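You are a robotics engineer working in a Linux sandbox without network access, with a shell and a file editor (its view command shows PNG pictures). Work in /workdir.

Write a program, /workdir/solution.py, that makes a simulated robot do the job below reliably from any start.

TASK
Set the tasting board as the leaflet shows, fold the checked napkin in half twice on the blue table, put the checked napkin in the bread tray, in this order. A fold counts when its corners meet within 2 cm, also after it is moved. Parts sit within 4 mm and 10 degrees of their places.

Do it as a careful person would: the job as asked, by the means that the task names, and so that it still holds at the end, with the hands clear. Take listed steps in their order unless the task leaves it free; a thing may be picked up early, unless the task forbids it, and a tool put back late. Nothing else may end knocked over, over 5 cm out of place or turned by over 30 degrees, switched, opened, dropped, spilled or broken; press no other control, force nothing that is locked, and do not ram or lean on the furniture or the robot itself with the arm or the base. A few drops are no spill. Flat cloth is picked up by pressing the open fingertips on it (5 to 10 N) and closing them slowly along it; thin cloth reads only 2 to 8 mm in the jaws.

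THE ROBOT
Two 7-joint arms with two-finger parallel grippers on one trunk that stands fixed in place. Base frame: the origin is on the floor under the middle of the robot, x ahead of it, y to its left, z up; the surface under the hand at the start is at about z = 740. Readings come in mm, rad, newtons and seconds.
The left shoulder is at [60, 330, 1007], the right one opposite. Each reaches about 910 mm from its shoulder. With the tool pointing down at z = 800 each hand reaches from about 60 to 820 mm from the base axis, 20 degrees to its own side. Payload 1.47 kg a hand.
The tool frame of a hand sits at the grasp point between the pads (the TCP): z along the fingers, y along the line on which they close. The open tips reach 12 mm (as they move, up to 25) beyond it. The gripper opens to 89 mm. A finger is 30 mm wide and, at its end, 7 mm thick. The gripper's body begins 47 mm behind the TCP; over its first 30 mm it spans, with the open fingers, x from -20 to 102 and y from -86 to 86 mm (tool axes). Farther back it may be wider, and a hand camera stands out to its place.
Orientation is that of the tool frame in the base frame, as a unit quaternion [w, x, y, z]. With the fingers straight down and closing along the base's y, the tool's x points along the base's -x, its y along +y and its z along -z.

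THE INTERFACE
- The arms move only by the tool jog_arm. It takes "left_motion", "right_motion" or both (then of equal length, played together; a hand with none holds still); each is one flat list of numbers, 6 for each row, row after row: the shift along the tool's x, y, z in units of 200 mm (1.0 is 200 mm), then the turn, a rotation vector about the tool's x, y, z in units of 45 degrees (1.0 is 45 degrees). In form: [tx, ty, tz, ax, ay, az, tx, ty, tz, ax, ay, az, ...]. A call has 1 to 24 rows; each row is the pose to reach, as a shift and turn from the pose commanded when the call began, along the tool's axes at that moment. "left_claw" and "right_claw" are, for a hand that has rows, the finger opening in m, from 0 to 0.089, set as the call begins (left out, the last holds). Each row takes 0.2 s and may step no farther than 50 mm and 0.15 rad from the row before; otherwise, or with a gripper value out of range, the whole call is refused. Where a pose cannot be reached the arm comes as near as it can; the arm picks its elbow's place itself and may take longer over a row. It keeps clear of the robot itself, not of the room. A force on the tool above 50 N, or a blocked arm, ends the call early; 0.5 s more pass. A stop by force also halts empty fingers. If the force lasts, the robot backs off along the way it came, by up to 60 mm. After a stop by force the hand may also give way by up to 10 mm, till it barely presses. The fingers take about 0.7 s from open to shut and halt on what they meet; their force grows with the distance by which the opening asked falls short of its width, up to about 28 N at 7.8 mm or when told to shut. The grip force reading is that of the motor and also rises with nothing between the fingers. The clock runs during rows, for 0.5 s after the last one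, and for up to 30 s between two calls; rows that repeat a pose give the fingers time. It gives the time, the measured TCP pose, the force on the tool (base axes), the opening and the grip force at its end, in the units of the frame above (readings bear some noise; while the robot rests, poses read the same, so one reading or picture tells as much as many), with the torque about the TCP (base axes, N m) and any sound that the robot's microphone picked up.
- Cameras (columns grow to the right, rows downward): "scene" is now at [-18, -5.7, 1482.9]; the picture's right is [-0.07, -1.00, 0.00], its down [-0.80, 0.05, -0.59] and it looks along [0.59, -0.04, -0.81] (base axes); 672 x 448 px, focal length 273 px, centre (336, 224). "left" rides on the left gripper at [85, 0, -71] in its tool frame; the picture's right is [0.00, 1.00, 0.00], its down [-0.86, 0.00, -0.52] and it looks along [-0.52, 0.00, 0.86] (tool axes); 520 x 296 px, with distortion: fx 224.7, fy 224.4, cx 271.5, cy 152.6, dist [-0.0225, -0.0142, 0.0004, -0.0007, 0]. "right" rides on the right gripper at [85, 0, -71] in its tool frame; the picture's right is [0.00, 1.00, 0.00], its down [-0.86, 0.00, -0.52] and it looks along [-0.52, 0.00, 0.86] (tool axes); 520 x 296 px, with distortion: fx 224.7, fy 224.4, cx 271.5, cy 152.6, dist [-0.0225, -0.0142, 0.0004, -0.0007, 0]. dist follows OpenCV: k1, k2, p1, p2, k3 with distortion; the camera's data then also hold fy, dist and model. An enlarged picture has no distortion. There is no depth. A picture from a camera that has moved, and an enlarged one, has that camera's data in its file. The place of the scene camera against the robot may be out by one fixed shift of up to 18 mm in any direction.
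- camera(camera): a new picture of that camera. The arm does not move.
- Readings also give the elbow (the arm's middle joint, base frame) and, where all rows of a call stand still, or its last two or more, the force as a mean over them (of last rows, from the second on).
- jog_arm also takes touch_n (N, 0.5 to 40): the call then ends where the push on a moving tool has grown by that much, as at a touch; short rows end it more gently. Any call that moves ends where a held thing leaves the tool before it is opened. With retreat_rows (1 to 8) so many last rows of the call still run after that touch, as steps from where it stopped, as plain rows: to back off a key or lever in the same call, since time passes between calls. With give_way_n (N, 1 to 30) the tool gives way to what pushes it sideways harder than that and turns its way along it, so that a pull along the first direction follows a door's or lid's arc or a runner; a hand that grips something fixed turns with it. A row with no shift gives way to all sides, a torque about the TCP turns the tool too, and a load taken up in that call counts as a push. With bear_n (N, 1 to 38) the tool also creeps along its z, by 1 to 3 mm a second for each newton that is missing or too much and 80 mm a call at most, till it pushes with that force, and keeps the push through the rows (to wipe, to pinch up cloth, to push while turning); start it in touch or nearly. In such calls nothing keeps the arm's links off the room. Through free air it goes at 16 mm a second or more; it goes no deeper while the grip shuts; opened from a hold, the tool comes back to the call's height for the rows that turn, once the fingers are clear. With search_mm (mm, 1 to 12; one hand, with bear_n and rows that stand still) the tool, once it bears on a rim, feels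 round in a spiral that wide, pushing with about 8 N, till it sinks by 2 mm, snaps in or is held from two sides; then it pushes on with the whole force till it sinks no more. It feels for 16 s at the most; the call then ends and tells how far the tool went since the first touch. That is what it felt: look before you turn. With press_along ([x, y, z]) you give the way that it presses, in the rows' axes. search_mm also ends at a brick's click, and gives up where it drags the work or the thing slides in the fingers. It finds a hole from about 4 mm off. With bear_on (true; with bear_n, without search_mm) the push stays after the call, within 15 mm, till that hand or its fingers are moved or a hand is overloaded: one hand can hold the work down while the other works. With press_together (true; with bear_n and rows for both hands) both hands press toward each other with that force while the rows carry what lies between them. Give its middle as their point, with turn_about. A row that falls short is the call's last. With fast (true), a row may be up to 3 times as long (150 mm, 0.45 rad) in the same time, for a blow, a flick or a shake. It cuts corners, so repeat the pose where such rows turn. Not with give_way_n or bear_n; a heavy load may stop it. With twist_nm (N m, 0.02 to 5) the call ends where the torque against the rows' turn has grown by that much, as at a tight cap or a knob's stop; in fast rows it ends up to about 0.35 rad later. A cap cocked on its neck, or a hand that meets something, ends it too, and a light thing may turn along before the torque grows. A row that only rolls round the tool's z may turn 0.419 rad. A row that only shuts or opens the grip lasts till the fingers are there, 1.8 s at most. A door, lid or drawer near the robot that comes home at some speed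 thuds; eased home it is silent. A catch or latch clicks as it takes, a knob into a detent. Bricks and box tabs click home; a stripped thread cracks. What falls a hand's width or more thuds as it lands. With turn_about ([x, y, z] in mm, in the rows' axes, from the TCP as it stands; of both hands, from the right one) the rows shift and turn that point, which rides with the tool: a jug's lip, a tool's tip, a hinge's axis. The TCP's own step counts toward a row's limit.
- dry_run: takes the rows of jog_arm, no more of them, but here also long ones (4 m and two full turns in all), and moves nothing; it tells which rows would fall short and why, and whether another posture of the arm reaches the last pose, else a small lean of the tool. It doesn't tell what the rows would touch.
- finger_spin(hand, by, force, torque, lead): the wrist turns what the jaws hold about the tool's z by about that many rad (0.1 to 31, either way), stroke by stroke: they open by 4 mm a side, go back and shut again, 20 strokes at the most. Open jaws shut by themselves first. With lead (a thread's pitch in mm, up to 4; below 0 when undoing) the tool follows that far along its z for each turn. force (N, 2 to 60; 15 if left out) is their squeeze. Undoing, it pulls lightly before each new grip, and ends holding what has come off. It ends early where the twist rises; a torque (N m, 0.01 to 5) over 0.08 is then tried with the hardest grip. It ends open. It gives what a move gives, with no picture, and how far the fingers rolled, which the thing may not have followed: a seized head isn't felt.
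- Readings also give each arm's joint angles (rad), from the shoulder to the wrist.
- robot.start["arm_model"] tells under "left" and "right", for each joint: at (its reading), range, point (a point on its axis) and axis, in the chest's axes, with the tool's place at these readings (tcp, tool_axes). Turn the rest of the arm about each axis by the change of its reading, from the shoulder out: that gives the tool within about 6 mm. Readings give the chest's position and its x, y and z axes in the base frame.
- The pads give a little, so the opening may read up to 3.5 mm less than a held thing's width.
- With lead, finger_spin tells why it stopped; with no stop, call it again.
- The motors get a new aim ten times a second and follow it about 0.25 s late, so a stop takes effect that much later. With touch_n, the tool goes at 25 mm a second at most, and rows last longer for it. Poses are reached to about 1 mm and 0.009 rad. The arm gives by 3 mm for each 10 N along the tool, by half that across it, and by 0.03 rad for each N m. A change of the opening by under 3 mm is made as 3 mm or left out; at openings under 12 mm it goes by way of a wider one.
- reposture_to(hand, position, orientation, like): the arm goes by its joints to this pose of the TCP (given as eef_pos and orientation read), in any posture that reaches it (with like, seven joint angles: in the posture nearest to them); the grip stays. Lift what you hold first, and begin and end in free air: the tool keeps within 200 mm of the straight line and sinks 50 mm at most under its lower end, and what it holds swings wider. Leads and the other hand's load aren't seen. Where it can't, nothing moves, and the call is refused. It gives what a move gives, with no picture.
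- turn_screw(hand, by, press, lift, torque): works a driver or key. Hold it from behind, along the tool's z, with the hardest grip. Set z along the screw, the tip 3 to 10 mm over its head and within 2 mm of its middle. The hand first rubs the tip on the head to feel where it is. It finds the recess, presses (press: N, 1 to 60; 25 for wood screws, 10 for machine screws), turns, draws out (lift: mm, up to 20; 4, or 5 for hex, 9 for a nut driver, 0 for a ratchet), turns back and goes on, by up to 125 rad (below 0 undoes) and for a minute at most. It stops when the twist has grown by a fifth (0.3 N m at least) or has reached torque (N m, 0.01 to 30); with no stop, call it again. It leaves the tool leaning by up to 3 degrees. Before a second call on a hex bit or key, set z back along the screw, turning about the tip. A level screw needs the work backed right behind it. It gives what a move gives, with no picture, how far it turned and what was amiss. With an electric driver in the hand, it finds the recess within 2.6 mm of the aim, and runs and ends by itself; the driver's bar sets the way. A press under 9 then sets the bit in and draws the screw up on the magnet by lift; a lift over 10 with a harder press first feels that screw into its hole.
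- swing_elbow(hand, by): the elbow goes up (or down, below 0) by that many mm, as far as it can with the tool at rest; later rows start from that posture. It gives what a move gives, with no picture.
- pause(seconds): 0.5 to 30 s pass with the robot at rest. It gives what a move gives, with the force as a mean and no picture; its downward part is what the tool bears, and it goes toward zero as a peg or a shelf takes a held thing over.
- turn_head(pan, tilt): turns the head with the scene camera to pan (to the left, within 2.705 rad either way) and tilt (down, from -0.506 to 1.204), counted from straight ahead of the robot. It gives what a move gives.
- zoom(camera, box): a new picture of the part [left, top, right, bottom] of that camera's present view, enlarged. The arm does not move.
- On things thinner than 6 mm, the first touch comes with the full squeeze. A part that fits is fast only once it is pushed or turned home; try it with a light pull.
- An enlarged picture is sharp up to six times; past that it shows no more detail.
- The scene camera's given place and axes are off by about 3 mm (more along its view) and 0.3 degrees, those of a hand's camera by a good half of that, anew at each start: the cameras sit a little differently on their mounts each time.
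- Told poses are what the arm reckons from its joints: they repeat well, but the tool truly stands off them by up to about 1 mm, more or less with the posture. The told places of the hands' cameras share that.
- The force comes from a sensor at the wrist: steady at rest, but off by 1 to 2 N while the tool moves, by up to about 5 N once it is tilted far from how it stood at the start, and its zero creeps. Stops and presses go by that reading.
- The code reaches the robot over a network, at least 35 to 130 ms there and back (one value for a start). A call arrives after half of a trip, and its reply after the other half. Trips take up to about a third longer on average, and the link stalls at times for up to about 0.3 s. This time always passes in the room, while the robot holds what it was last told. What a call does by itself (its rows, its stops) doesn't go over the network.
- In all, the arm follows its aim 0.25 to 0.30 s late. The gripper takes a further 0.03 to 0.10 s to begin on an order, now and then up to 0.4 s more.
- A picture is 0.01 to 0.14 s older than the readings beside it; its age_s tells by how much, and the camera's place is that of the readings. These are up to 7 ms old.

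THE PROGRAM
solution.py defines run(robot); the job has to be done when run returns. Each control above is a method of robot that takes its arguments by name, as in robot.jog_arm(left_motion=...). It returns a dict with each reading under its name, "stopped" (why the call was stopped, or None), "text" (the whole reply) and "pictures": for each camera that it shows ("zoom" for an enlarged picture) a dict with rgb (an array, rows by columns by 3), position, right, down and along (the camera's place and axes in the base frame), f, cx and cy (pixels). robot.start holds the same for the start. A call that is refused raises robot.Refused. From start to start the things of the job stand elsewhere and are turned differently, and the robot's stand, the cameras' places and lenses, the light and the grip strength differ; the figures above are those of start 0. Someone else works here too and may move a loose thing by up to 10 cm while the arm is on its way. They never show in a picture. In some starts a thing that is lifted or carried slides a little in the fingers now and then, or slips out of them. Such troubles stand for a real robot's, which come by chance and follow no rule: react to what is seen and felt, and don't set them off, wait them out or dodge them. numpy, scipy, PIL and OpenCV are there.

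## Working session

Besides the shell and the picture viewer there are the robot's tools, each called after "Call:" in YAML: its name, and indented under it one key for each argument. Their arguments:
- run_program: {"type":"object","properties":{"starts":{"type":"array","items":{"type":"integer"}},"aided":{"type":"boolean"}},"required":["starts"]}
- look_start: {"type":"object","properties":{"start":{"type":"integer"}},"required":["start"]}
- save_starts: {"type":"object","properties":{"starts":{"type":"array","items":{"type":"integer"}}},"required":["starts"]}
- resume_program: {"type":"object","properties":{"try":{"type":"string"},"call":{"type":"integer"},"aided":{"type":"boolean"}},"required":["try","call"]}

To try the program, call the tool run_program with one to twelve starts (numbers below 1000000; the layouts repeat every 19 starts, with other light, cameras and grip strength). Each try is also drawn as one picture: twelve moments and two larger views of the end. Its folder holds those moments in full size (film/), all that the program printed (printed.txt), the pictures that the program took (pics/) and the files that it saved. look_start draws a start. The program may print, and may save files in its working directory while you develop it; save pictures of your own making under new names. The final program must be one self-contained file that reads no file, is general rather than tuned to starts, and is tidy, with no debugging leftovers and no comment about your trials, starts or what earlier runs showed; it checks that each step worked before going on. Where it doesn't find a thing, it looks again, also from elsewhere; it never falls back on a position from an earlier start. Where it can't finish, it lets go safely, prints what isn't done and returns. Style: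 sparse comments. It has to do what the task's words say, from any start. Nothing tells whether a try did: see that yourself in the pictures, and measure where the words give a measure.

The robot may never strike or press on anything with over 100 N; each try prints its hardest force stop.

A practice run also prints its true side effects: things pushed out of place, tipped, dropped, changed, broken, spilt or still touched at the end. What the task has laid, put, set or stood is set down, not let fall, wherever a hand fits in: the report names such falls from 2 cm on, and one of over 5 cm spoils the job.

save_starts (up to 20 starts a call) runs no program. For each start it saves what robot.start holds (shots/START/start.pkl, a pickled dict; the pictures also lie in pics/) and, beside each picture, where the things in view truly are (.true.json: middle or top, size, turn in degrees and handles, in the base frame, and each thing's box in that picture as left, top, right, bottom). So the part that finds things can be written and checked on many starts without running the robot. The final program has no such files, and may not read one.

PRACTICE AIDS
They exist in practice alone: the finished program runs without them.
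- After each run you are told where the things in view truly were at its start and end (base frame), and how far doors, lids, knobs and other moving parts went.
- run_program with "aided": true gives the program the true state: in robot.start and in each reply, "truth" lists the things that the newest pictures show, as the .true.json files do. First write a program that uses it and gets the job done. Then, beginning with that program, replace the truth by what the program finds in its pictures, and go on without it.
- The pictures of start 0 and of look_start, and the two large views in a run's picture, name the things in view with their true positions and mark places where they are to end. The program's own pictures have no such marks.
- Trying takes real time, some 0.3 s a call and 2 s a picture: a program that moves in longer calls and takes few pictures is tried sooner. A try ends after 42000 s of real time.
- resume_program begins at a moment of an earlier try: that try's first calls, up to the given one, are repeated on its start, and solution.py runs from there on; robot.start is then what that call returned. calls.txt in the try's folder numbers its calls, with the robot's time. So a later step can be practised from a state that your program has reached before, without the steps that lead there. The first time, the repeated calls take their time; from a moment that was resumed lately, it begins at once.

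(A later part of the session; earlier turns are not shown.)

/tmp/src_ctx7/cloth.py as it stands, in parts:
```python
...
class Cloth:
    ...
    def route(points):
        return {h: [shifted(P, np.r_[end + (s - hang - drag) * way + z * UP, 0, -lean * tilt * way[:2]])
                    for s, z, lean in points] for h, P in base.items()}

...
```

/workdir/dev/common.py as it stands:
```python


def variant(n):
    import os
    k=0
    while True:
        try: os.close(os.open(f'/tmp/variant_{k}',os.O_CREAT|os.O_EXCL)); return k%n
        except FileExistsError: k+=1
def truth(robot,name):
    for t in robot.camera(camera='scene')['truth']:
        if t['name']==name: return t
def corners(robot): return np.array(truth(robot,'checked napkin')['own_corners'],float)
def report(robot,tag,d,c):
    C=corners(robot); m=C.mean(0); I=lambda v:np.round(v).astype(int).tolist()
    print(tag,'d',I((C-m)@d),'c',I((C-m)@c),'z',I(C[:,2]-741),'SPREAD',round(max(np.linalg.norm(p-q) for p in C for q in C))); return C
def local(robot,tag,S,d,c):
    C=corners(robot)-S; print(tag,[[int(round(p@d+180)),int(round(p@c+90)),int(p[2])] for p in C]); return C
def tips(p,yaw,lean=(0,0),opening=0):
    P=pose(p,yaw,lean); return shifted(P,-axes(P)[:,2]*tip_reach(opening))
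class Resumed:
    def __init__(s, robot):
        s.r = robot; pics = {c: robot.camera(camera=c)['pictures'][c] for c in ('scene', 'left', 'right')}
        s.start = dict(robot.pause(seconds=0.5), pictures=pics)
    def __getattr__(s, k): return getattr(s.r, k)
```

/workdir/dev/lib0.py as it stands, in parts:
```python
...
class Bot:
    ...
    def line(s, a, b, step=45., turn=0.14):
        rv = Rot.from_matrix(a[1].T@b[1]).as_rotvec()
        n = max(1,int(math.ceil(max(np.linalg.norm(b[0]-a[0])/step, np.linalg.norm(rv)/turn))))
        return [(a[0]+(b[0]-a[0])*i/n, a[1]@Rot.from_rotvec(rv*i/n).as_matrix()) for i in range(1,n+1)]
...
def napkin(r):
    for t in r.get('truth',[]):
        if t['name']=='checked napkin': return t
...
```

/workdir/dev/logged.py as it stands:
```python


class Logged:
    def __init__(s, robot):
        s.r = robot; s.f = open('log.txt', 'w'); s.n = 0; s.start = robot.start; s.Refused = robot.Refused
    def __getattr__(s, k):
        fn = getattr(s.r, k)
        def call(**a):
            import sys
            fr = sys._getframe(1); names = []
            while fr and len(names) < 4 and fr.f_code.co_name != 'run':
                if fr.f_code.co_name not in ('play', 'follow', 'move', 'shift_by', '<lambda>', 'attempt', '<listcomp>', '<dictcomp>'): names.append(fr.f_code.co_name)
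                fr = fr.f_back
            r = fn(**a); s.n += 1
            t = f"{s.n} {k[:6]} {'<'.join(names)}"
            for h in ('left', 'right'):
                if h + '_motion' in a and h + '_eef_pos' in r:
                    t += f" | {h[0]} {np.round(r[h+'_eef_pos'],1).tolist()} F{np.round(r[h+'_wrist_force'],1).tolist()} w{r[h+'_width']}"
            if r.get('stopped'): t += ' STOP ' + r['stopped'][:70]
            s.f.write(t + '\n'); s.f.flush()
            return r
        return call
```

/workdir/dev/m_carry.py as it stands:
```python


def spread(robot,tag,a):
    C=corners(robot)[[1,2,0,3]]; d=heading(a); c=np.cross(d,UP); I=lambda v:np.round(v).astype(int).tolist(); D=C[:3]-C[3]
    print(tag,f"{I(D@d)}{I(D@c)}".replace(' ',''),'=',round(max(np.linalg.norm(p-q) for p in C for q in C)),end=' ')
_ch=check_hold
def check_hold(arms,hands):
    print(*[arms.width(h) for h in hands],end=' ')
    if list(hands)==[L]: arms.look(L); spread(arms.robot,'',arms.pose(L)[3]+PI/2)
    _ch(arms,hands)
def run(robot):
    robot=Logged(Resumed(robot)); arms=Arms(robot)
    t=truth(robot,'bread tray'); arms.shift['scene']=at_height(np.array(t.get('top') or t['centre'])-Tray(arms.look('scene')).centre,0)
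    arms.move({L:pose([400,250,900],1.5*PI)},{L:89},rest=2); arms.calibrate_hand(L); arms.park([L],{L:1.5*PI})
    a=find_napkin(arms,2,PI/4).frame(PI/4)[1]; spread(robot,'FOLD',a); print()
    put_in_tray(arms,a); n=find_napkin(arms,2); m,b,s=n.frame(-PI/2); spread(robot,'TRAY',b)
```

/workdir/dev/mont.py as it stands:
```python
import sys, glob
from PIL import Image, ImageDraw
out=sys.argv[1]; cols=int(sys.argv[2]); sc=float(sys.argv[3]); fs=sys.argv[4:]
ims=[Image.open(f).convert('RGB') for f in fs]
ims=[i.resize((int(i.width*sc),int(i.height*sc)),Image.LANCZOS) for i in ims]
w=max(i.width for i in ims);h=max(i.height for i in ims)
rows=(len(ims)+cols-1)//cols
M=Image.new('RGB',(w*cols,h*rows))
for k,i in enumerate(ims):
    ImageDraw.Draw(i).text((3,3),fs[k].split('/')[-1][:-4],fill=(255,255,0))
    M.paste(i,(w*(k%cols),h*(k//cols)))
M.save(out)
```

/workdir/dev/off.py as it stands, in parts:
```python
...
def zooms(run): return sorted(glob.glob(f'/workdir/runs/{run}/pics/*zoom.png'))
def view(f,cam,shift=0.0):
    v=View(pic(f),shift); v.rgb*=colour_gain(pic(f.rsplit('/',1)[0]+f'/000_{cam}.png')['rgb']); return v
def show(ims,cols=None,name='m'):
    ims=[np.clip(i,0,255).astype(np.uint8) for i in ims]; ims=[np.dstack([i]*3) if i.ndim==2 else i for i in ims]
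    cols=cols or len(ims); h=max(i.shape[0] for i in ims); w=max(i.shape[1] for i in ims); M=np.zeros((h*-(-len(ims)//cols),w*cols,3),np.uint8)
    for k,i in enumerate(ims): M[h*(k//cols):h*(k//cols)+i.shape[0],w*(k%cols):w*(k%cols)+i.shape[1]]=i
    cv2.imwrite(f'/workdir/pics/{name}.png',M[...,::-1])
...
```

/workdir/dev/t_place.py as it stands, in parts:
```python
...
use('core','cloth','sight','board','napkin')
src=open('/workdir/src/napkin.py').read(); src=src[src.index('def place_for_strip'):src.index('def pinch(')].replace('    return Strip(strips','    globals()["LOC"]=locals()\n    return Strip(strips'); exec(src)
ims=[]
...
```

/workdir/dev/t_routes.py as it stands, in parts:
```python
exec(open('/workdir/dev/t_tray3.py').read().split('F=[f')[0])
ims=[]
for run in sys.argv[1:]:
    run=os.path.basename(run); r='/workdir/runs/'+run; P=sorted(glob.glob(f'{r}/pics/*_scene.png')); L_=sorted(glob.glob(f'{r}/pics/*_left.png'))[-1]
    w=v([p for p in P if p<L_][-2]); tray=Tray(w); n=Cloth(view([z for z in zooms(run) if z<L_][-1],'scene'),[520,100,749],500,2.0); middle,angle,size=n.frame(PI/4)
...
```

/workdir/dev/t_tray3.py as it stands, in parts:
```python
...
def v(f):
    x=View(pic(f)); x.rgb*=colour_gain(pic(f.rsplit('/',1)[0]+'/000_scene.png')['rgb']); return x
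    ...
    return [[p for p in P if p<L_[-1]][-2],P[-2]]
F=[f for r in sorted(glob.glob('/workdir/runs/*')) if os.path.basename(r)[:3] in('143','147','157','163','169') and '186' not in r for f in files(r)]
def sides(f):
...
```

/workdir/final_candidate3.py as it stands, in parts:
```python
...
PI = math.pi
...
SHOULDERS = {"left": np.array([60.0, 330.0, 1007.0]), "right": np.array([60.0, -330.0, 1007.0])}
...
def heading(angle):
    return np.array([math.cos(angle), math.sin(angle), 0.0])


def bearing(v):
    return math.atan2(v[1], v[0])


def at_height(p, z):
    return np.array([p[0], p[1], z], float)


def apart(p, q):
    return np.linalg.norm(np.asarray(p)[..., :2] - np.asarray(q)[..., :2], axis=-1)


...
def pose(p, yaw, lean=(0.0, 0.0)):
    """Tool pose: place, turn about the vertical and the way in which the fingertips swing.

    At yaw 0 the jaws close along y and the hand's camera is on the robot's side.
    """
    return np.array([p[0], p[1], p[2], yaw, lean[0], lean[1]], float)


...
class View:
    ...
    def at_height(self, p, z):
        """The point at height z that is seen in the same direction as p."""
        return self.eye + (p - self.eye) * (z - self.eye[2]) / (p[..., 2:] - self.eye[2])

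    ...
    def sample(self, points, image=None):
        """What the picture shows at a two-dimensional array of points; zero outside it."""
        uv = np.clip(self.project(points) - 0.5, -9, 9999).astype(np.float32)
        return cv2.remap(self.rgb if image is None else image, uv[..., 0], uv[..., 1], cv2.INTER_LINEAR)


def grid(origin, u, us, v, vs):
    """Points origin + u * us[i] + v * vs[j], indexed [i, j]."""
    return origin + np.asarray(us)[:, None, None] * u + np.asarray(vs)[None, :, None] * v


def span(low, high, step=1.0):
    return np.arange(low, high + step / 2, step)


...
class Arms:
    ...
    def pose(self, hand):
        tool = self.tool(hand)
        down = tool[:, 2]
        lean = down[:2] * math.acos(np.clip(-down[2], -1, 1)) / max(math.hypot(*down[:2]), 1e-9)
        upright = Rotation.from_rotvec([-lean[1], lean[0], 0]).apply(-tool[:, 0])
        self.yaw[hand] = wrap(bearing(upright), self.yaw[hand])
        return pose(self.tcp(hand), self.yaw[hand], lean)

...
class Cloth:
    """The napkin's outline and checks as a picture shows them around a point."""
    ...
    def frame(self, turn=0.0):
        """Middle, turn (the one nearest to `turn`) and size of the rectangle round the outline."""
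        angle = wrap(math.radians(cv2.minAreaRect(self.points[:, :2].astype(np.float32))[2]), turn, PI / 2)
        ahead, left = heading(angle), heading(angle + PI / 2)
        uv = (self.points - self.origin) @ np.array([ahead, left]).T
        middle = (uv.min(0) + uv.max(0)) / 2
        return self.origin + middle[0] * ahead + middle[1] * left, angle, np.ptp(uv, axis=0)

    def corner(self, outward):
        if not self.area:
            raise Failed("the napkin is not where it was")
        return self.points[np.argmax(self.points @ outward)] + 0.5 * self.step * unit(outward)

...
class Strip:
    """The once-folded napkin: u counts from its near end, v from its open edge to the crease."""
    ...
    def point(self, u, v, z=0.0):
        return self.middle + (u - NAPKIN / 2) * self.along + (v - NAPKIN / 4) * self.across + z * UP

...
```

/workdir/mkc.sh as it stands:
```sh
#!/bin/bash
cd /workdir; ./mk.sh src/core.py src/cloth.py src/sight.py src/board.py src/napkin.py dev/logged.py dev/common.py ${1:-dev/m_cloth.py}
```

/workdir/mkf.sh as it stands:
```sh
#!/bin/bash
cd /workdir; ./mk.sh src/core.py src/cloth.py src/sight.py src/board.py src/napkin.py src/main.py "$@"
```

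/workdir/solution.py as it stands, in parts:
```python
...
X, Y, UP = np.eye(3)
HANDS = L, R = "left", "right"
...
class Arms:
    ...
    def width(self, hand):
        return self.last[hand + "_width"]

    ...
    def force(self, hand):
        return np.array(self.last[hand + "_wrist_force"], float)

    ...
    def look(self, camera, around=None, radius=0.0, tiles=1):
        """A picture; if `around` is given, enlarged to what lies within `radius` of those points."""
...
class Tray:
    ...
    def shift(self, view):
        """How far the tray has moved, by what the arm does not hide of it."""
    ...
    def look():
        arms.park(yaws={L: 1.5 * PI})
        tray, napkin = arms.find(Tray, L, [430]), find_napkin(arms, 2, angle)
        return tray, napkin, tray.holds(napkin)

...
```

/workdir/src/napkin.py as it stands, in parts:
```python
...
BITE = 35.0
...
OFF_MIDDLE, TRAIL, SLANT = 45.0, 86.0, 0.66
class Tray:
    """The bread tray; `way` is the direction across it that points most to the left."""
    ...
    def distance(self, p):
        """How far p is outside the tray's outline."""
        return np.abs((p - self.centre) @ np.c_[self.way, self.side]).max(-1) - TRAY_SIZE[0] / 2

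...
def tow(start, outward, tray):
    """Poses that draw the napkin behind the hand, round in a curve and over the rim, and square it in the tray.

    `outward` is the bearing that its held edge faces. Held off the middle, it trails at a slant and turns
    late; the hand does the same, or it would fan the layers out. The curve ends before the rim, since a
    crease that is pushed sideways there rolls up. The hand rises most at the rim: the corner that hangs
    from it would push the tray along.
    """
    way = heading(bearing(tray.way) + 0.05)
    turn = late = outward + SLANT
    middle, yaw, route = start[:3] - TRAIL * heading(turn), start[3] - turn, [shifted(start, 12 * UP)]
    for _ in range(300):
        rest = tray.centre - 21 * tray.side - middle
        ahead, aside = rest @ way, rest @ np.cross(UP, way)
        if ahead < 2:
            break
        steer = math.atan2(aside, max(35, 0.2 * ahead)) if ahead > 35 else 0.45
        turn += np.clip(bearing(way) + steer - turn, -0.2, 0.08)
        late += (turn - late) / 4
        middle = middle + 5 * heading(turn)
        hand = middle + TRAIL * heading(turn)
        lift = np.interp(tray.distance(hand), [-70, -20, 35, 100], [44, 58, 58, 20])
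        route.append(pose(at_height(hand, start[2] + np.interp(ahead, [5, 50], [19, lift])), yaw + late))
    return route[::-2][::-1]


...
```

View /workdir/pics/m.png

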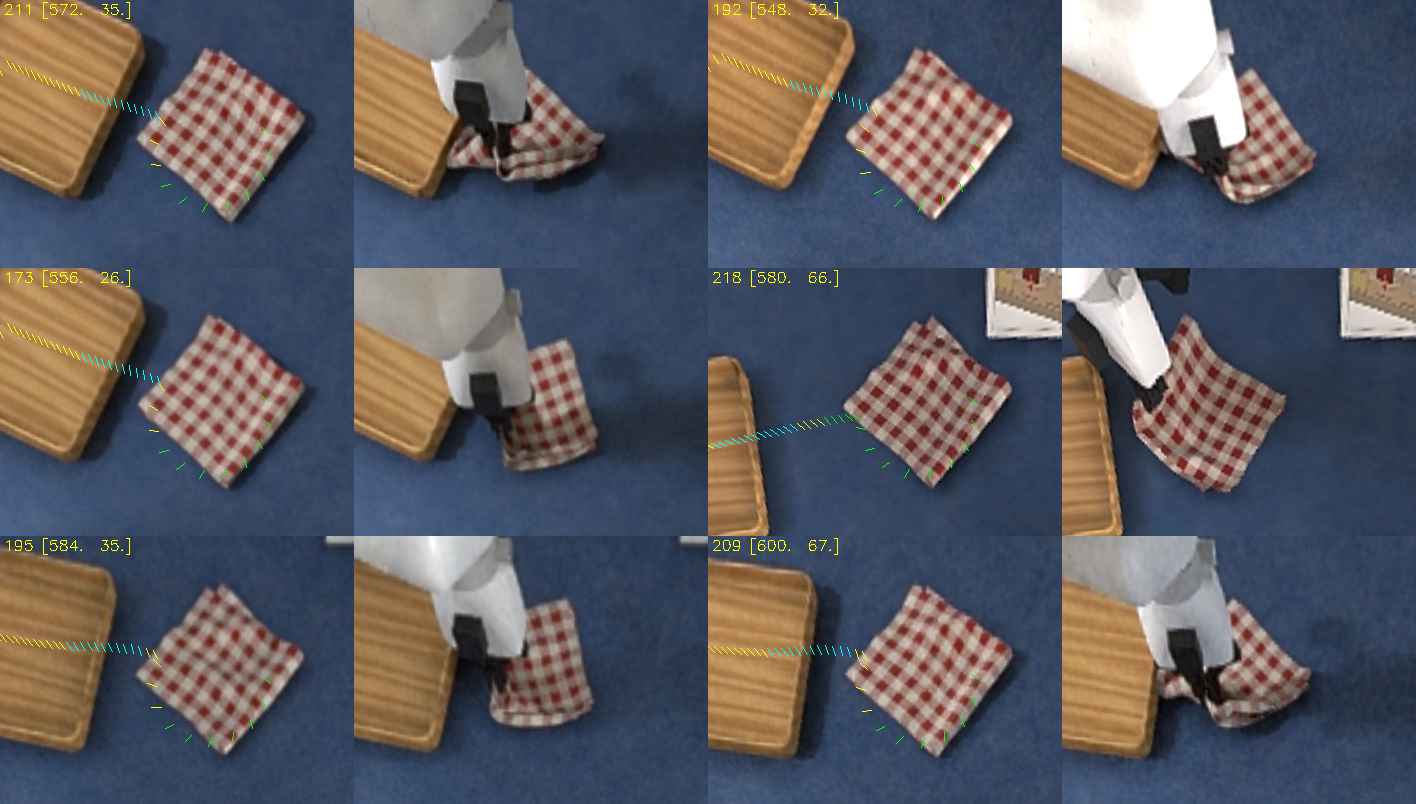

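```bash
cd /workdir; python3 - <<'EOF'
s=open('src/napkin.py').read()
s=s.replace("""        turn += np.clip(bearing(way) + steer - turn, -0.2, 0.08)
""","""        cramped = heading(turn) @ way < -0.6 and tray.distance(middle) < 240
        if not cramped or apart(route[-1], SHOULDERS[L]) > 660:
            turn += np.clip(bearing(way) + steer - turn, -0.2, 0.08)
""")
s=s.replace('''    """Poses that draw the napkin behind the hand, round in a curve and over the rim, and square it in the tray.
''','''    """Poses that draw the napkin clear of the tray, round in a curve and over the rim, and square it inside.
''')
open('src/napkin.py','w').write(s)
EOF
cat > dev/t_routes2.py <<'EOF'
exec(open('/workdir/dev/t_tray3.py').read().split('F=[f')[0])
def one(run):
    run=os.path.basename(run); r='/workdir/runs/'+run; P=sorted(glob.glob(f'{r}/pics/*_scene.png')); L_=[f for f in sorted(glob.glob(f'{r}/pics/*_left.png')) if f<P[-1]][-1]
    w=v([p for p in P if p<L_][-2]); tray=Tray(w); n=Cloth(view([z for z in zooms(run) if z<L_][-1],'scene'),[520,100,749],500,2.0); middle,angle,size=n.frame(PI/4)
    spot=middle-heading(angle)*(size[0]/2-BITE)+heading(angle-PI/2)*OFF_MIDDLE; base=pose(at_height(spot,766),angle+1.5*PI); route=tow(base,angle+PI,tray)
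    o=at_height(middle,745); k=2.6; G=grid(o,-X,span(-260,330,k),-Y,span(-420,470,k)); px=lambda p:(int((o[1]-p[1]+420)/k),int((o[0]-p[0]+260)/k))
    im=np.ascontiguousarray(np.clip(w.sample(G)*1.3,0,255).astype(np.uint8))
    for Q in route:
        cv2.circle(im,px(Q),1,(0,255,0) if Q[2]<787 else (255,255,0) if Q[2]<811 else (0,255,255),-1)
        for a,c in((-35,135),(-35,-45)): cv2.circle(im,px(Q[:3]+a*heading(Q[3]+PI/2)+c*heading(Q[3]+PI)),0,(255,255,255),-1)
    cv2.putText(im,run[9:],(3,14),0,.5,(255,255,0))
    return int(run[9:])%19,round(tray.distance(middle)),round(apart(base,SHOULDERS[L])),round(apart(np.array(route),SHOULDERS[L]).max()),im
res=sorted(Pool(4).map(one,sys.argv[1:]),key=lambda x:x[1]); print([x[:4] for x in res]); show([x[4] for x in res[:8]],4)
EOF
python3 dev/t_routes2.py runs/184_* runs/169_start20[3-7] runs/163_start183 runs/163_start201
```

```text
[(2, 153, 632, 661), (13, 171, 605, 641), (0, 179, 636, 661), (6, 179, 629, 660), (11, 179, 621, 660), (5, 182, 632, 660), (17, 205, 644, 660), (7, 208, 633, 658), (10, 209, 622, 644), (8, 215, 634, 655), (15, 224, 645, 660), (3, 227, 632, 645), (1, 236, 561, 571), (16, 238, 636, 644), (12, 241, 634, 642), (14, 253, 602, 604), (18, 260, 639, 639), (9, 264, 617, 617), (4, 266, 633, 620)]
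```

View /workdir/pics/m.png

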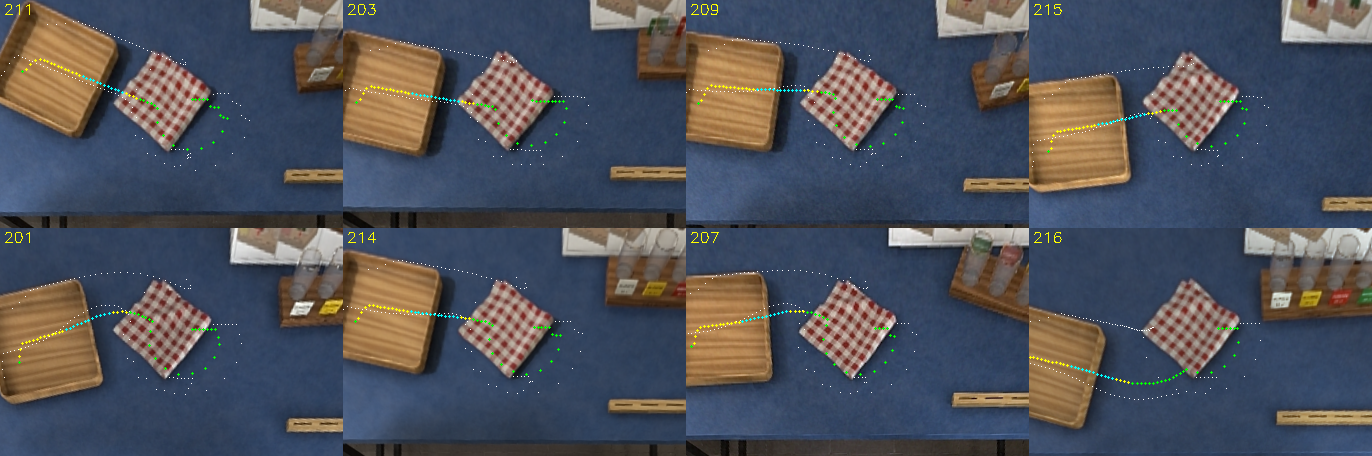

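```bash
cd /workdir && sed -i 's/tray.distance(middle) < 240/tray.distance(middle) < 220/' src/napkin.py && ./mkc.sh dev/m_carry.py; for r in 211 209 218; do echo $r $(grep "zoom" runs/184_start$r/calls.txt | tail -3 | cut -d' ' -f1); done; python3 dev/mont.py pics/m.png 3 0.7 runs/184_start214/pics/41[58]_zoom.png runs/184_start214/pics/422_zoom.png runs/184_start218/pics/407_zoom.png runs/184_start218/pics/409_left.png runs/184_start218/pics/441_zoom.png
```

```text
211 648 653 685
209 345 350 383
218 359 364 397
```

View /workdir/pics/m.png

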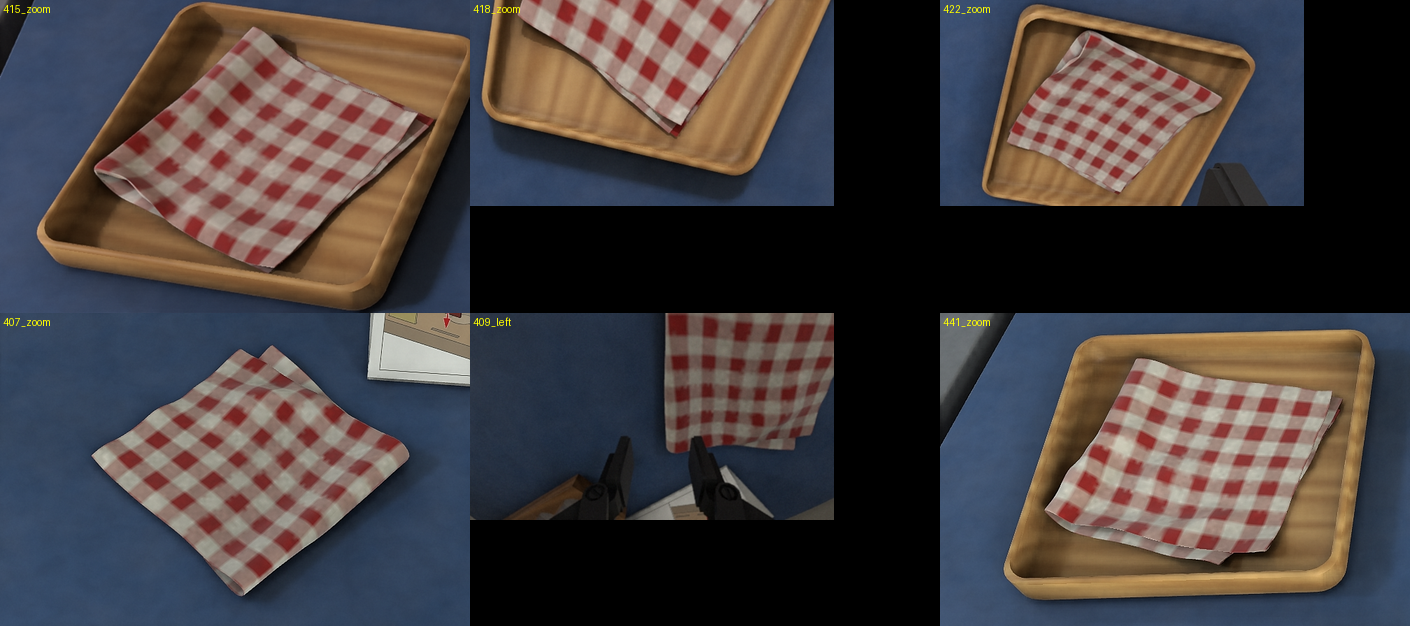

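Call:
resume_program:
  try: "184_start211"
  call: 648
  aided: true

```text
start 211: the program ran to its end; ended at 914 s after 57 calls; force stops 0; side effects: none; picture: runs/185_start211/film.png
truly, at the start (base frame, mm): beer tasting board middle [658.0, -467.0, 751.0], turned -83.0 degrees; tasting glass middle [503.0, -349.0, 784.0], turned -160.0 degrees; wheat beer card middle [370.0, -458.0, 770.0], turned -90.0 degrees; tasting glass middle [437.0, -478.0, 784.0], turned 7.0 degrees; pale beer card middle [370.0, -325.0, 770.0], turned -90.0 degrees; tasting glass middle [297.0, -544.0, 784.0], turned 68.0 degrees; amber beer card middle [370.0, -524.0, 770.0], turned -90.0 degrees; tasting glass middle [490.0, -584.0, 784.0], turned -143.0 degrees; hoppy beer card middle [370.0, -392.0, 770.0], turned -90.0 degrees; checked napkin middle [557.0, -44.0, 740.0], its own corners [[376.0, 147.0, 741.0], [369.0, -215.0, 741.0], [729.0, -229.0, 741.0], [735.0, 134.0, 742.0]], 100% lying open; blue table top [645.0, -80.0, 740.0], turned -90.0 degrees; bread tray top [636.0, 301.0, 745.0], turned -116.0 degrees
truly, at the end (base frame, mm): beer tasting board middle [656.0, -468.0, 751.0], turned -84.0 degrees; tasting glass middle [662.0, -359.0, 793.0], turned -161.0 degrees; wheat beer card middle [603.0, -365.0, 774.0], turned -84.0 degrees; tasting glass middle [669.0, -431.0, 793.0], turned 6.0 degrees; pale beer card middle [610.0, -436.0, 774.0], turned -84.0 degrees; tasting glass middle [676.0, -502.0, 793.0], turned 68.0 degrees; amber beer card middle [618.0, -508.0, 774.0], turned 96.0 degrees; tasting glass middle [684.0, -574.0, 793.0], turned -148.0 degrees; hoppy beer card middle [625.0, -581.0, 774.0], turned -84.0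 degrees; checked napkin middle [633.0, 313.0, 749.0], its own corners [[640.0, 190.0, 747.0], [633.0, 188.0, 748.0], [650.0, 190.0, 749.0], [647.0, 201.0, 746.0]], 27% lying open; blue table top [645.0, -80.0, 740.0], turned -90.0 degrees; bread tray top [636.0, 301.0, 745.0], turned -116.0 degrees; domed lid middle [530.0, 785.0, 748.0], turned -90.0 degrees; strawberry tiramisu cup middle [530.0, 875.0, 770.0], turned -50.0 degrees
FOLD [21,20,13][3,-4,-5] = 21 
10.4  [20,18,12][2,-6,-4] = 21 2.4  [20,9,10][-9,-14,-10] = 22 TRAY [19,6,13][2,-9,-2] = 19
```

Call:
resume_program:
  try: "184_start218"
  call: 359
  aided: true

```text
start 218: the program ran to its end; ended at 585 s after 57 calls; force stops 0; side effects: none; picture: runs/186_start218/film.png
truly, at the start (base frame, mm): beer tasting board middle [585.0, -340.0, 751.0], turned 85.0 degrees; tasting glass middle [462.0, -175.0, 784.0], turned 168.0 degrees; wheat beer card middle [270.0, -308.0, 770.0], turned -90.0 degrees; tasting glass middle [337.0, -490.0, 784.0], turned -4.0 degrees; pale beer card middle [270.0, -176.0, 770.0], turned -90.0 degrees; tasting glass middle [335.0, -360.0, 784.0], turned 42.0 degrees; amber beer card middle [270.0, -374.0, 770.0], turned -90.0 degrees; tasting glass middle [440.0, -444.0, 784.0], turned 89.0 degrees; hoppy beer card middle [270.0, -242.0, 770.0], turned -90.0 degrees; checked napkin middle [441.0, 81.0, 740.0], its own corners [[286.0, 294.0, 741.0], [233.0, -65.0, 741.0], [588.0, -124.0, 741.0], [641.0, 235.0, 741.0]], 100% lying open; blue table top [545.0, 70.0, 740.0], turned -90.0 degrees; bread tray top [476.0, 452.0, 745.0], turned -82.0 degrees
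truly, at the end (base frame, mm): beer tasting board middle [585.0, -340.0, 751.0], turned 85.0 degrees; tasting glass middle [578.0, -230.0, 793.0], turned 168.0 degrees; wheat beer card middle [617.0, -450.0, 774.0], turned 85.0 degrees; tasting glass middle [571.0, -301.0, 793.0], turned -3.0 degrees; pale beer card middle [624.0, -379.0, 774.0], turned 85.0 degrees; tasting glass middle [565.0, -374.0, 793.0], turned 42.0 degrees; amber beer card middle [630.0, -307.0, 774.0], turned 85.0 degrees; tasting glass middle [559.0, -445.0, 793.0], turned 90.0 degrees; hoppy beer card middle [636.0, -236.0, 774.0], turned 85.0 degrees; checked napkin middle [471.0, 461.0, 748.0], its own corners [[532.0, 354.0, 747.0], [540.0, 354.0, 747.0], [543.0, 362.0, 752.0], [532.0, 366.0, 746.0]], 27% lying open; blue table top [545.0, 70.0, 740.0], turned -90.0 degrees; bread tray top [476.0, 452.0, 745.0], turned -82.0 degrees; bread tray middle [476.0, 452.0, 755.0], turned -82.0 degrees
FOLD [9,6,12][-11,-14,-5] = 18 
7.5  [10,6,12][-12,-15,-6] = 18 2.9  [10,3,12][-13,-15,-6] = 17 TRAY [10,2,12][-10,-12,-3] = 14
```

```bash
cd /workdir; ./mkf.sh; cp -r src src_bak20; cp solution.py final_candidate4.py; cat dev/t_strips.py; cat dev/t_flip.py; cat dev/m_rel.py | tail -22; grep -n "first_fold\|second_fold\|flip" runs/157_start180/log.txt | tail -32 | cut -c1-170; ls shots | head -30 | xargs
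```

```text
import sys,re,os; sys.path.insert(0,'/workdir/dev')
from off import *
use("core","cloth","sight","board","napkin")
ims=[]
def lr(x): return np.array([eval(re.search(r'\| %s (\[.*?\])'%h,x).group(1)) for h in 'lr'])
for d in sys.argv[1:]:
    ls=open(d+'/log.txt').read().splitlines(); cp=call_pics(os.path.basename(d))
    s=Strip(at_height(lr([l for l in ls if ' jog_ar first_fold<' in l][-1]).mean(0),CLOTH)); s=Strip(s.point(180,90-68))
    n0=int([x for x in ls if 'find_napkin<first_fold' in x][-1].split()[0]); flat=Cloth(view(cp[n0+1][0],'scene'),[500,0,741],500,2.0)
    shift=at_height(lr([l for l in ls if 'grip<pinch<first_fold' in l][-1]).mean(0)-flat.frame()[0],0)
    n=int([x for x in ls if 'find_napkin<second_fold' in x][0].split()[0])
    v=view(cp[n+1][0],'scene',shift)
    P=grid(s.point(0,0),s.across,span(-50,230,.8),s.along,span(-50,410,.8))
    im=np.ascontiguousarray(np.clip(v.sample(P)*1.3,0,255).astype(np.uint8))
    for u in (0,180,360): cv2.line(im,(int((u+50)/.8),0),(int((u+50)/.8),400),(0,255,0))
    for w in (0,180): cv2.line(im,(0,int((w+50)/.8)),(600,int((w+50)/.8)),(0,255,0))
    cv2.putText(im,d[-3:]+str(s.middle[:2].round()),(3,14),0,.5,(255,255,0)); ims.append(im)
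show(ims,3)
import sys,re,os; sys.path.insert(0,'/workdir/dev')
from off import *
use("core","cloth","sight","board","napkin")
def get(x,h): 
    m=re.search(r'\| %s (\[.*?\]) F(\[.*?\]) w([\d.]+)'%h,x); return np.array(eval(m.group(1))),np.array(eval(m.group(2))),float(m.group(3))
for d in sys.argv[1:]:
    ls=open(d+'/log.txt').read().splitlines()
    x=[l for l in ls if ' jog_ar first_fold<' in l][-1]
    s=Strip(at_height((get(x,'l')[0]+get(x,'r')[0])/2,CLOTH)); s=Strip(s.point(180,90-68)); O=s.point(0,0); M=np.c_[s.along,s.across,UP]
    def f(x,h): p,F,w=get(x,h); return f"{((p-O)@M).round().astype(int).tolist()}F{(F@M).round(1).tolist()}w{w}".replace(' ','')
    g=[l for l in ls if 'grip<take_open' in l][-1]; fl=[l for l in ls if 'jog_ar flip<' in l]
    print(d[-3:],s.middle[:2].round(),'G',f(g,'l'),len(fl),'L',f(fl[-2],'l'),'R',f(fl[-2],'r'))


def offs(robot,tag,full=False):
    t=truth(robot,'checked napkin'); C=np.array(t['own_corners'],float)[[1,2,0,3]]
    a=bearing(C.mean(0)-np.array(t['centre']))-PI/4
    d=heading(a); c=np.cross(d,UP); I=lambda v:np.round(v).astype(int).tolist(); D=C[:3]-C[3]
    print(f"{I(D@d)}{I(D@c)}={round(max(np.linalg.norm(p-q) for p in C for q in C))}".replace(' ','') if full else f"{I(D@d)[1]}/{I(D@c)[0]},{I(D@c)[2]}",f"({round(math.degrees(a))+90},z{round(C[3,2])-740})",end=' '); return np.array(t['centre'])

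def run(robot):
    V=eval(open('/tmp/variants').read()); v=V[variant(len(V))]; print(v)
    robot=Resumed(robot); arms=Arms(robot); arms.yaw={L:.75*PI,R:1.2}
    along,across=heading(PI/4),heading(-PI/4); offs(robot,'',True)
    for g in v: arms.grip(g,rest=1); offs(robot,'',True)
    out = -arms.tool(L)[:, 2]
    away = {R: (25 * UP, 70 * UP - 20 * along, 130 * UP - 120 * along),
            L: (25 * out + 10 * along, 70 * out + 20 * along, 150 * out - 40 * across)}
    arms.follow({h: [shifted(arms.pose(h), step) for step in away[h]] for h in HANDS}, step=15)
    offs(robot,'',True)
315:315 jog_ar touch_down<pinch<first_fold<fold_napkin | l [457.1, 238.3, 764.9] F[0.3, 0.3, 1.1] w40.0 STOP stopped in row 1 (left hand): the force on the tool changed b
316:316 jog_ar touch_down<pinch<first_fold<fold_napkin | r [413.0, -79.9, 765.5] F[-0.1, -0.1, 0.8] w40.0 STOP stopped in row 1 (right hand): the force on the tool change
317:317 jog_ar pinch<first_fold<fold_napkin | l [458.3, 238.1, 764.8] F[-1.0, 0.6, 8.0] w40.3 | r [413.2, -81.0, 765.5] F[-1.3, 0.1, 8.2] w40.3
318:318 jog_ar pinch<first_fold<fold_napkin | l [458.1, 238.3, 764.8] F[-0.2, -0.5, 5.9] w40.3 | r [412.7, -80.9, 765.6] F[0.4, 0.7, 5.5] w40.3
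319:319 jog_ar pinch<first_fold<fold_napkin | l [458.2, 238.5, 765.7] F[-0.4, 0.0, 9.3] w12.1 | r [413.7, -81.0, 766.4] F[-0.2, 0.5, 8.9] w12.1
320:320 jog_ar pinch<first_fold<fold_napkin | l [457.0, 238.9, 765.3] F[1.9, -0.4, 4.7] w2.5 | r [412.7, -81.4, 766.0] F[-0.2, 0.8, 7.2] w1.9
321:321 jog_ar grip<pinch<first_fold<fold_napkin | l [457.0, 238.9, 765.3] F[1.7, -0.4, 4.9] w2.5 | r [412.7, -81.4, 766.0] F[-0.2, 0.9, 7.0] w1.9
322:322 jog_ar pinch<first_fold<fold_napkin | l [455.7, 238.6, 773.8] F[0.5, -1.9, 0.1] w2.5 | r [410.7, -82.8, 774.0] F[0.1, 1.6, -0.1] w1.9
323:323 jog_ar first_fold<fold_napkin | l [538.5, 190.9, 911.3] F[-0.4, -0.9, 0.2] w2.5 | r [310.1, -38.3, 911.1] F[0.7, 0.7, 0.1] w1.9
324:324 jog_ar first_fold<fold_napkin | l [661.5, 65.5, 774.5] F[0.7, -0.3, 0.3] w2.5 | r [434.0, -162.2, 774.8] F[-0.1, 0.2, 0.3] w1.9
325:325 jog_ar grip<let_go<first_fold<fold_napkin | l [661.7, 65.3, 774.3] F[0.9, 0.1, 0.0] w24.5
326:326 jog_ar let_go<first_fold<fold_napkin | l [662.0, 65.5, 873.8] F[0.6, 0.2, -0.6] w24.5
327:327 jog_ar park<second_fold<fold_napkin | l [260.2, 600.2, 961.2] F[0.6, -0.4, -0.2] w24.5
328:328 camera look<find<find_napkin<second_fold
330:330 jog_ar take_open_corner<second_fold<fold_napkin | r [448.8, -56.7, 866.0] F[0.0, -0.6, 0.2] w1.9
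331:331 jog_ar take_open_corner<second_fold<fold_napkin | l [303.6, -20.4, 853.1] F[0.9, 0.8, 1.5] w85.2
332:332 swing_ take_open_corner<second_fold<fold_napkin
333:333 jog_ar take_open_corner<second_fold<fold_napkin | l [299.8, -61.0, 804.5] F[0.8, 1.1, 1.2] w85.2
334:334 jog_ar take_open_corner<second_fold<fold_napkin | l [347.7, -59.5, 776.3] F[0.8, 1.1, 1.3] w85.2
335:335 jog_ar grip<take_open_corner<second_fold<fold_napkin | l [347.7, -59.5, 776.4] F[1.0, 1.0, 1.4] w60.1
336:336 jog_ar grip<take_open_corner<second_fold<fold_napkin | l [347.6, -59.5, 776.4] F[0.9, 0.8, 1.4] w40.0
337:337 jog_ar grip<take_open_corner<second_fold<fold_napkin | l [347.6, -59.5, 776.4] F[1.0, 0.8, 1.4] w20.1
338:338 jog_ar grip<take_open_corner<second_fold<fold_napkin | l [347.6, -59.5, 776.4] F[1.0, 0.9, 1.4] w1.9
339:339 jog_ar grip<take_open_corner<second_fold<fold_napkin | l [347.6, -59.5, 776.4] F[0.9, 0.9, 1.3] w1.9
340:340 jog_ar flip<second_fold<fold_napkin | l [547.0, 119.2, 845.0] F[2.9, -2.6, -0.2] w1.9 | r [627.0, 36.0, 849.2] F[-2.0, 1.8, 1.2] w1.9
341:341 jog_ar flip<second_fold<fold_napkin | l [587.3, 163.3, 781.0] F[3.4, -2.2, -0.2] w1.9 | r [661.6, 81.5, 779.5] F[-3.0, 2.6, 1.7] w2.5
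342:342 jog_ar grip<flip<second_fold<fold_napkin | l [586.1, 164.3, 780.8] F[0.7, -0.2, 0.7] w16.1 | r [662.6, 79.8, 778.5] F[0.1, 0.3, 0.1] w24.5
343:343 jog_ar flip<second_fold<fold_napkin | l [536.8, 263.3, 911.3] F[1.1, -0.2, 0.4] w16.1 | r [577.9, -5.5, 907.8] F[0.5, 0.2, 0.0] w24.5
344:344 jog_ar park<second_fold<fold_napkin | l [261.3, 600.4, 958.6] F[0.6, 0.2, 0.2] w16.1 | r [259.8, -598.6, 961.3] F[0.1, -0.1, 0.0] w24.5
345:345 repost park<second_fold<fold_napkin
346:346 repost park<second_fold<fold_napkin
347:347 camera look<find<find_napkin<second_fold
0 1 10 11 12 13 14 15 16 17 18 2 3 4 5 6 7 8 9 900 901 902 903 904 905 906 907 908 909 910
```

```bash
cd /workdir && cat > dev/t_strips2.py <<'EOF'
exec(open('/workdir/dev/t_tray3.py').read().split('F=[f')[0])
ims=[]
for run in sys.argv[1:]:
    run=os.path.basename(run); r='/workdir/runs/'+run; P=sorted(glob.glob(f'{r}/pics/*_scene.png')); L_=[f for f in sorted(glob.glob(f'{r}/pics/*_left.png')) if f<P[-1]][-1]
    Z=[z for z in zooms(run) if z<L_]; a,b=view(Z[-3],'scene'),view(Z[-2],'scene'); n=Cloth(a,[520,0,742],350,1.0); s=Strip(np.zeros(3))
    C=n.corner(s.along-s.across); s=Strip(C-180*s.along+90*s.across); k=.9
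    row=[]
    for w,u0 in ((a,-40),(b,250)):
        im=np.ascontiguousarray(np.clip(w.sample(grid(s.point(0,0),s.across,span(-45,215,k),s.along,span(u0,400,k)))*1.3,0,255).astype(np.uint8))
        for u in (0,180,360): cv2.line(im,(int((u-u0)/k),0),(int((u-u0)/k),400),(0,255,0))
        for x in (0,180): cv2.line(im,(0,int((x+45)/k)),(600,int((x+45)/k)),(0,255,0))
        row.append(im)
    im=np.ascontiguousarray(np.hstack(row)); cv2.putText(im,run[9:],(3,14),0,.5,(255,255,0)); ims.append(im)
    K=n.corner(-s.along-s.across)-s.point(0,0); print(run[9:],round(K@s.along),round(K@s.across),end='; ')
show(ims[:6],2)
EOF
python3 dev/t_strips2.py 184_start211 184_start218 169_start198 169_start200 163_start192 157_start180 runs/184_start20[89] runs/184_start21[02-79] runs/157_start1{71,82} 143_start146 147_start160
```

```text
211 -15 17; 218 -17 3; 198 -18 4; 200 -12 5; 192 -13 8; 180 -15 7; 208 -11 9; 209 -15 9; 210 -19 5; 212 -13 4; 213 -14 7; 214 -12 11; 215 -16 11; 216 -9 -2; 217 -8 8; 219 -13 6; 171 -7 3; 182 -14 7; 146 -6 4; 160 -6 1; 
```

View /workdir/pics/m.png

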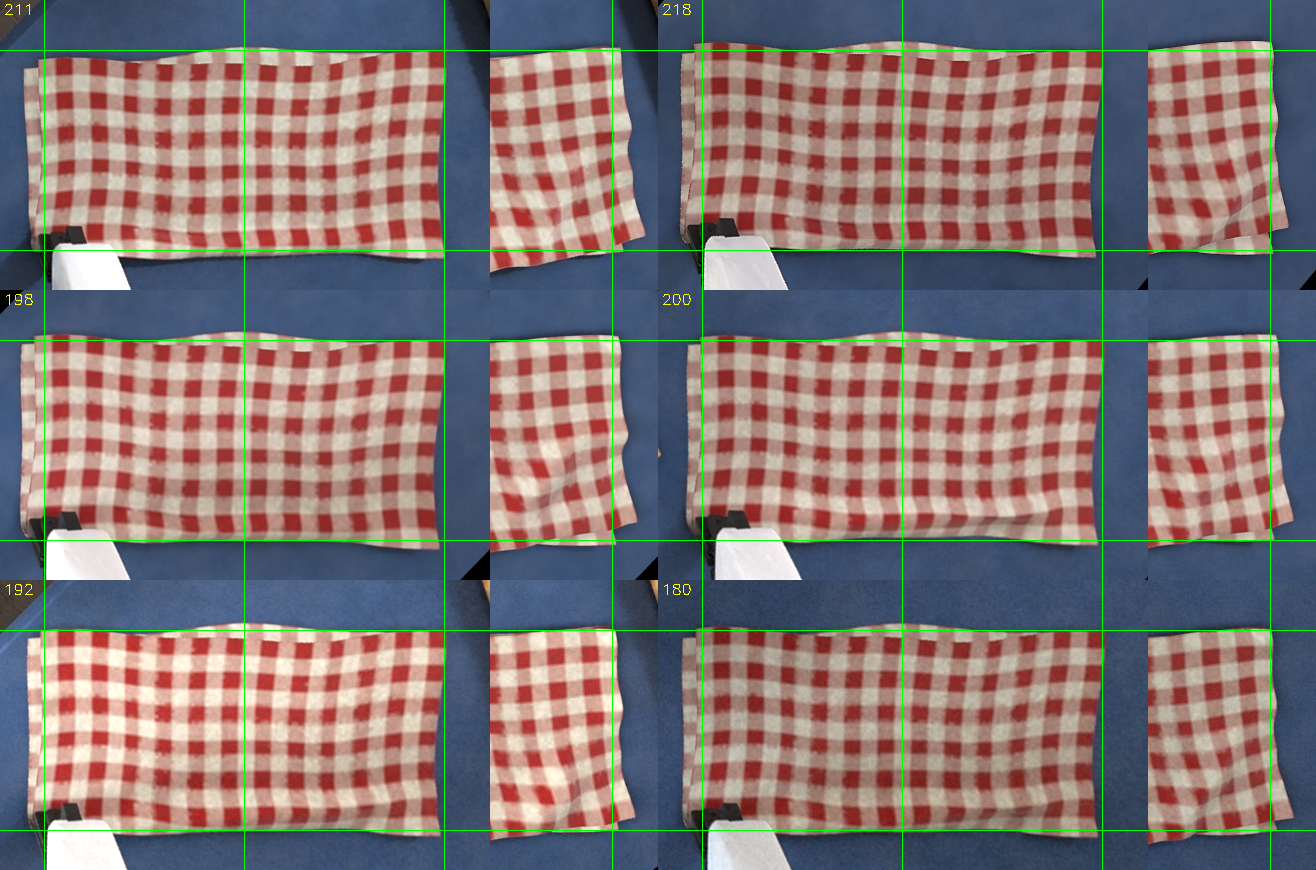

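```bash
cd /workdir && cat > dev/m_all2.py <<'EOF'


_run=run; _toc=take_open_corner; _flip=flip; _fn=find_napkin; S={}; import json
def note(arms,tag):
    C=corners(arms.robot)[[1,2,0,3]]; s=S['strip']; S.setdefault('d',{})[tag]=np.round((C-s.point(0,0))@np.c_[s.along,s.across,UP],1).tolist(); json.dump(S['d'],open('data.json','w'))
    return round(max(np.linalg.norm(p-q) for p in C for q in C))
def find_napkin(arms,folds,turn=0.0):
    n=_fn(arms,folds,turn); S[folds]=n
    if folds==2 and 'fold' not in S['d']: print('FOLD',note(arms,'fold'),end=' ')
    return n
def take_open_corner(arms,strip):
    S['strip']=s=strip; S['arms']=arms; note(arms,'strip'); M=np.c_[s.along,s.across]
    S['d']['seen']=[((S[1].corner(a*s.along+c*s.across)-s.point(0,0))@M).round(1).tolist() for a,c in((-1,-1),(1,-1),(1,1))]
    S['d']['wR']=arms.width(R); S['d']['mid']=s.middle.tolist(); S['d']['shift']=arms.shift['scene'].tolist()
    _toc(arms,strip); note(arms,'held')
def flip(arms,strip):
    g=arms.grip
    def grip(c,rest=3):
        if R in c:
            S['d']['F']=[arms.force(h).tolist() for h in HANDS]; S['d']['w']=[arms.width(h) for h in HANDS]; arms.look(L)
            try: note(arms,'landed')
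            except Exception: pass
        g(c,rest)
    arms.grip=grip; _flip(arms,strip); del arms.grip
def run(robot):
    _run(Logged(robot)); print('TRAY',note(S['arms'],'tray'))
    t=truth(robot,'checked napkin'); S['d']['end']=[t['own_corners'],t['centre']]; json.dump(S['d'],open('data.json','w'))
EOF
python3 - <<'EOF'
s=open('/workdir/dev/m_all2.py').read()
s=s.replace("    _toc(arms,strip); note(arms,'held')\n","    _toc(arms,strip)\n    try: note(arms,'held')\n    except Exception: pass\n")
open('/workdir/dev/m_all2.py','w').write(s)
EOF
./mkf.sh dev/logged.py dev/common.py dev/m_all2.py; tail -32 solution.py | head -8
```

```text
        s.r = robot; pics = {c: robot.camera(camera=c)['pictures'][c] for c in ('scene', 'left', 'right')}
        s.start = dict(robot.pause(seconds=0.5), pictures=pics)
    def __getattr__(s, k): return getattr(s.r, k)


_run=run; _toc=take_open_corner; _flip=flip; _fn=find_napkin; S={}; import json
def note(arms,tag):
    C=corners(arms.robot)[[1,2,0,3]]; s=S['strip']; S.setdefault('d',{})[tag]=np.round((C-s.point(0,0))@np.c_[s.along,s.across,UP],1).tolist(); json.dump(S['d'],open('data.json','w'))
```

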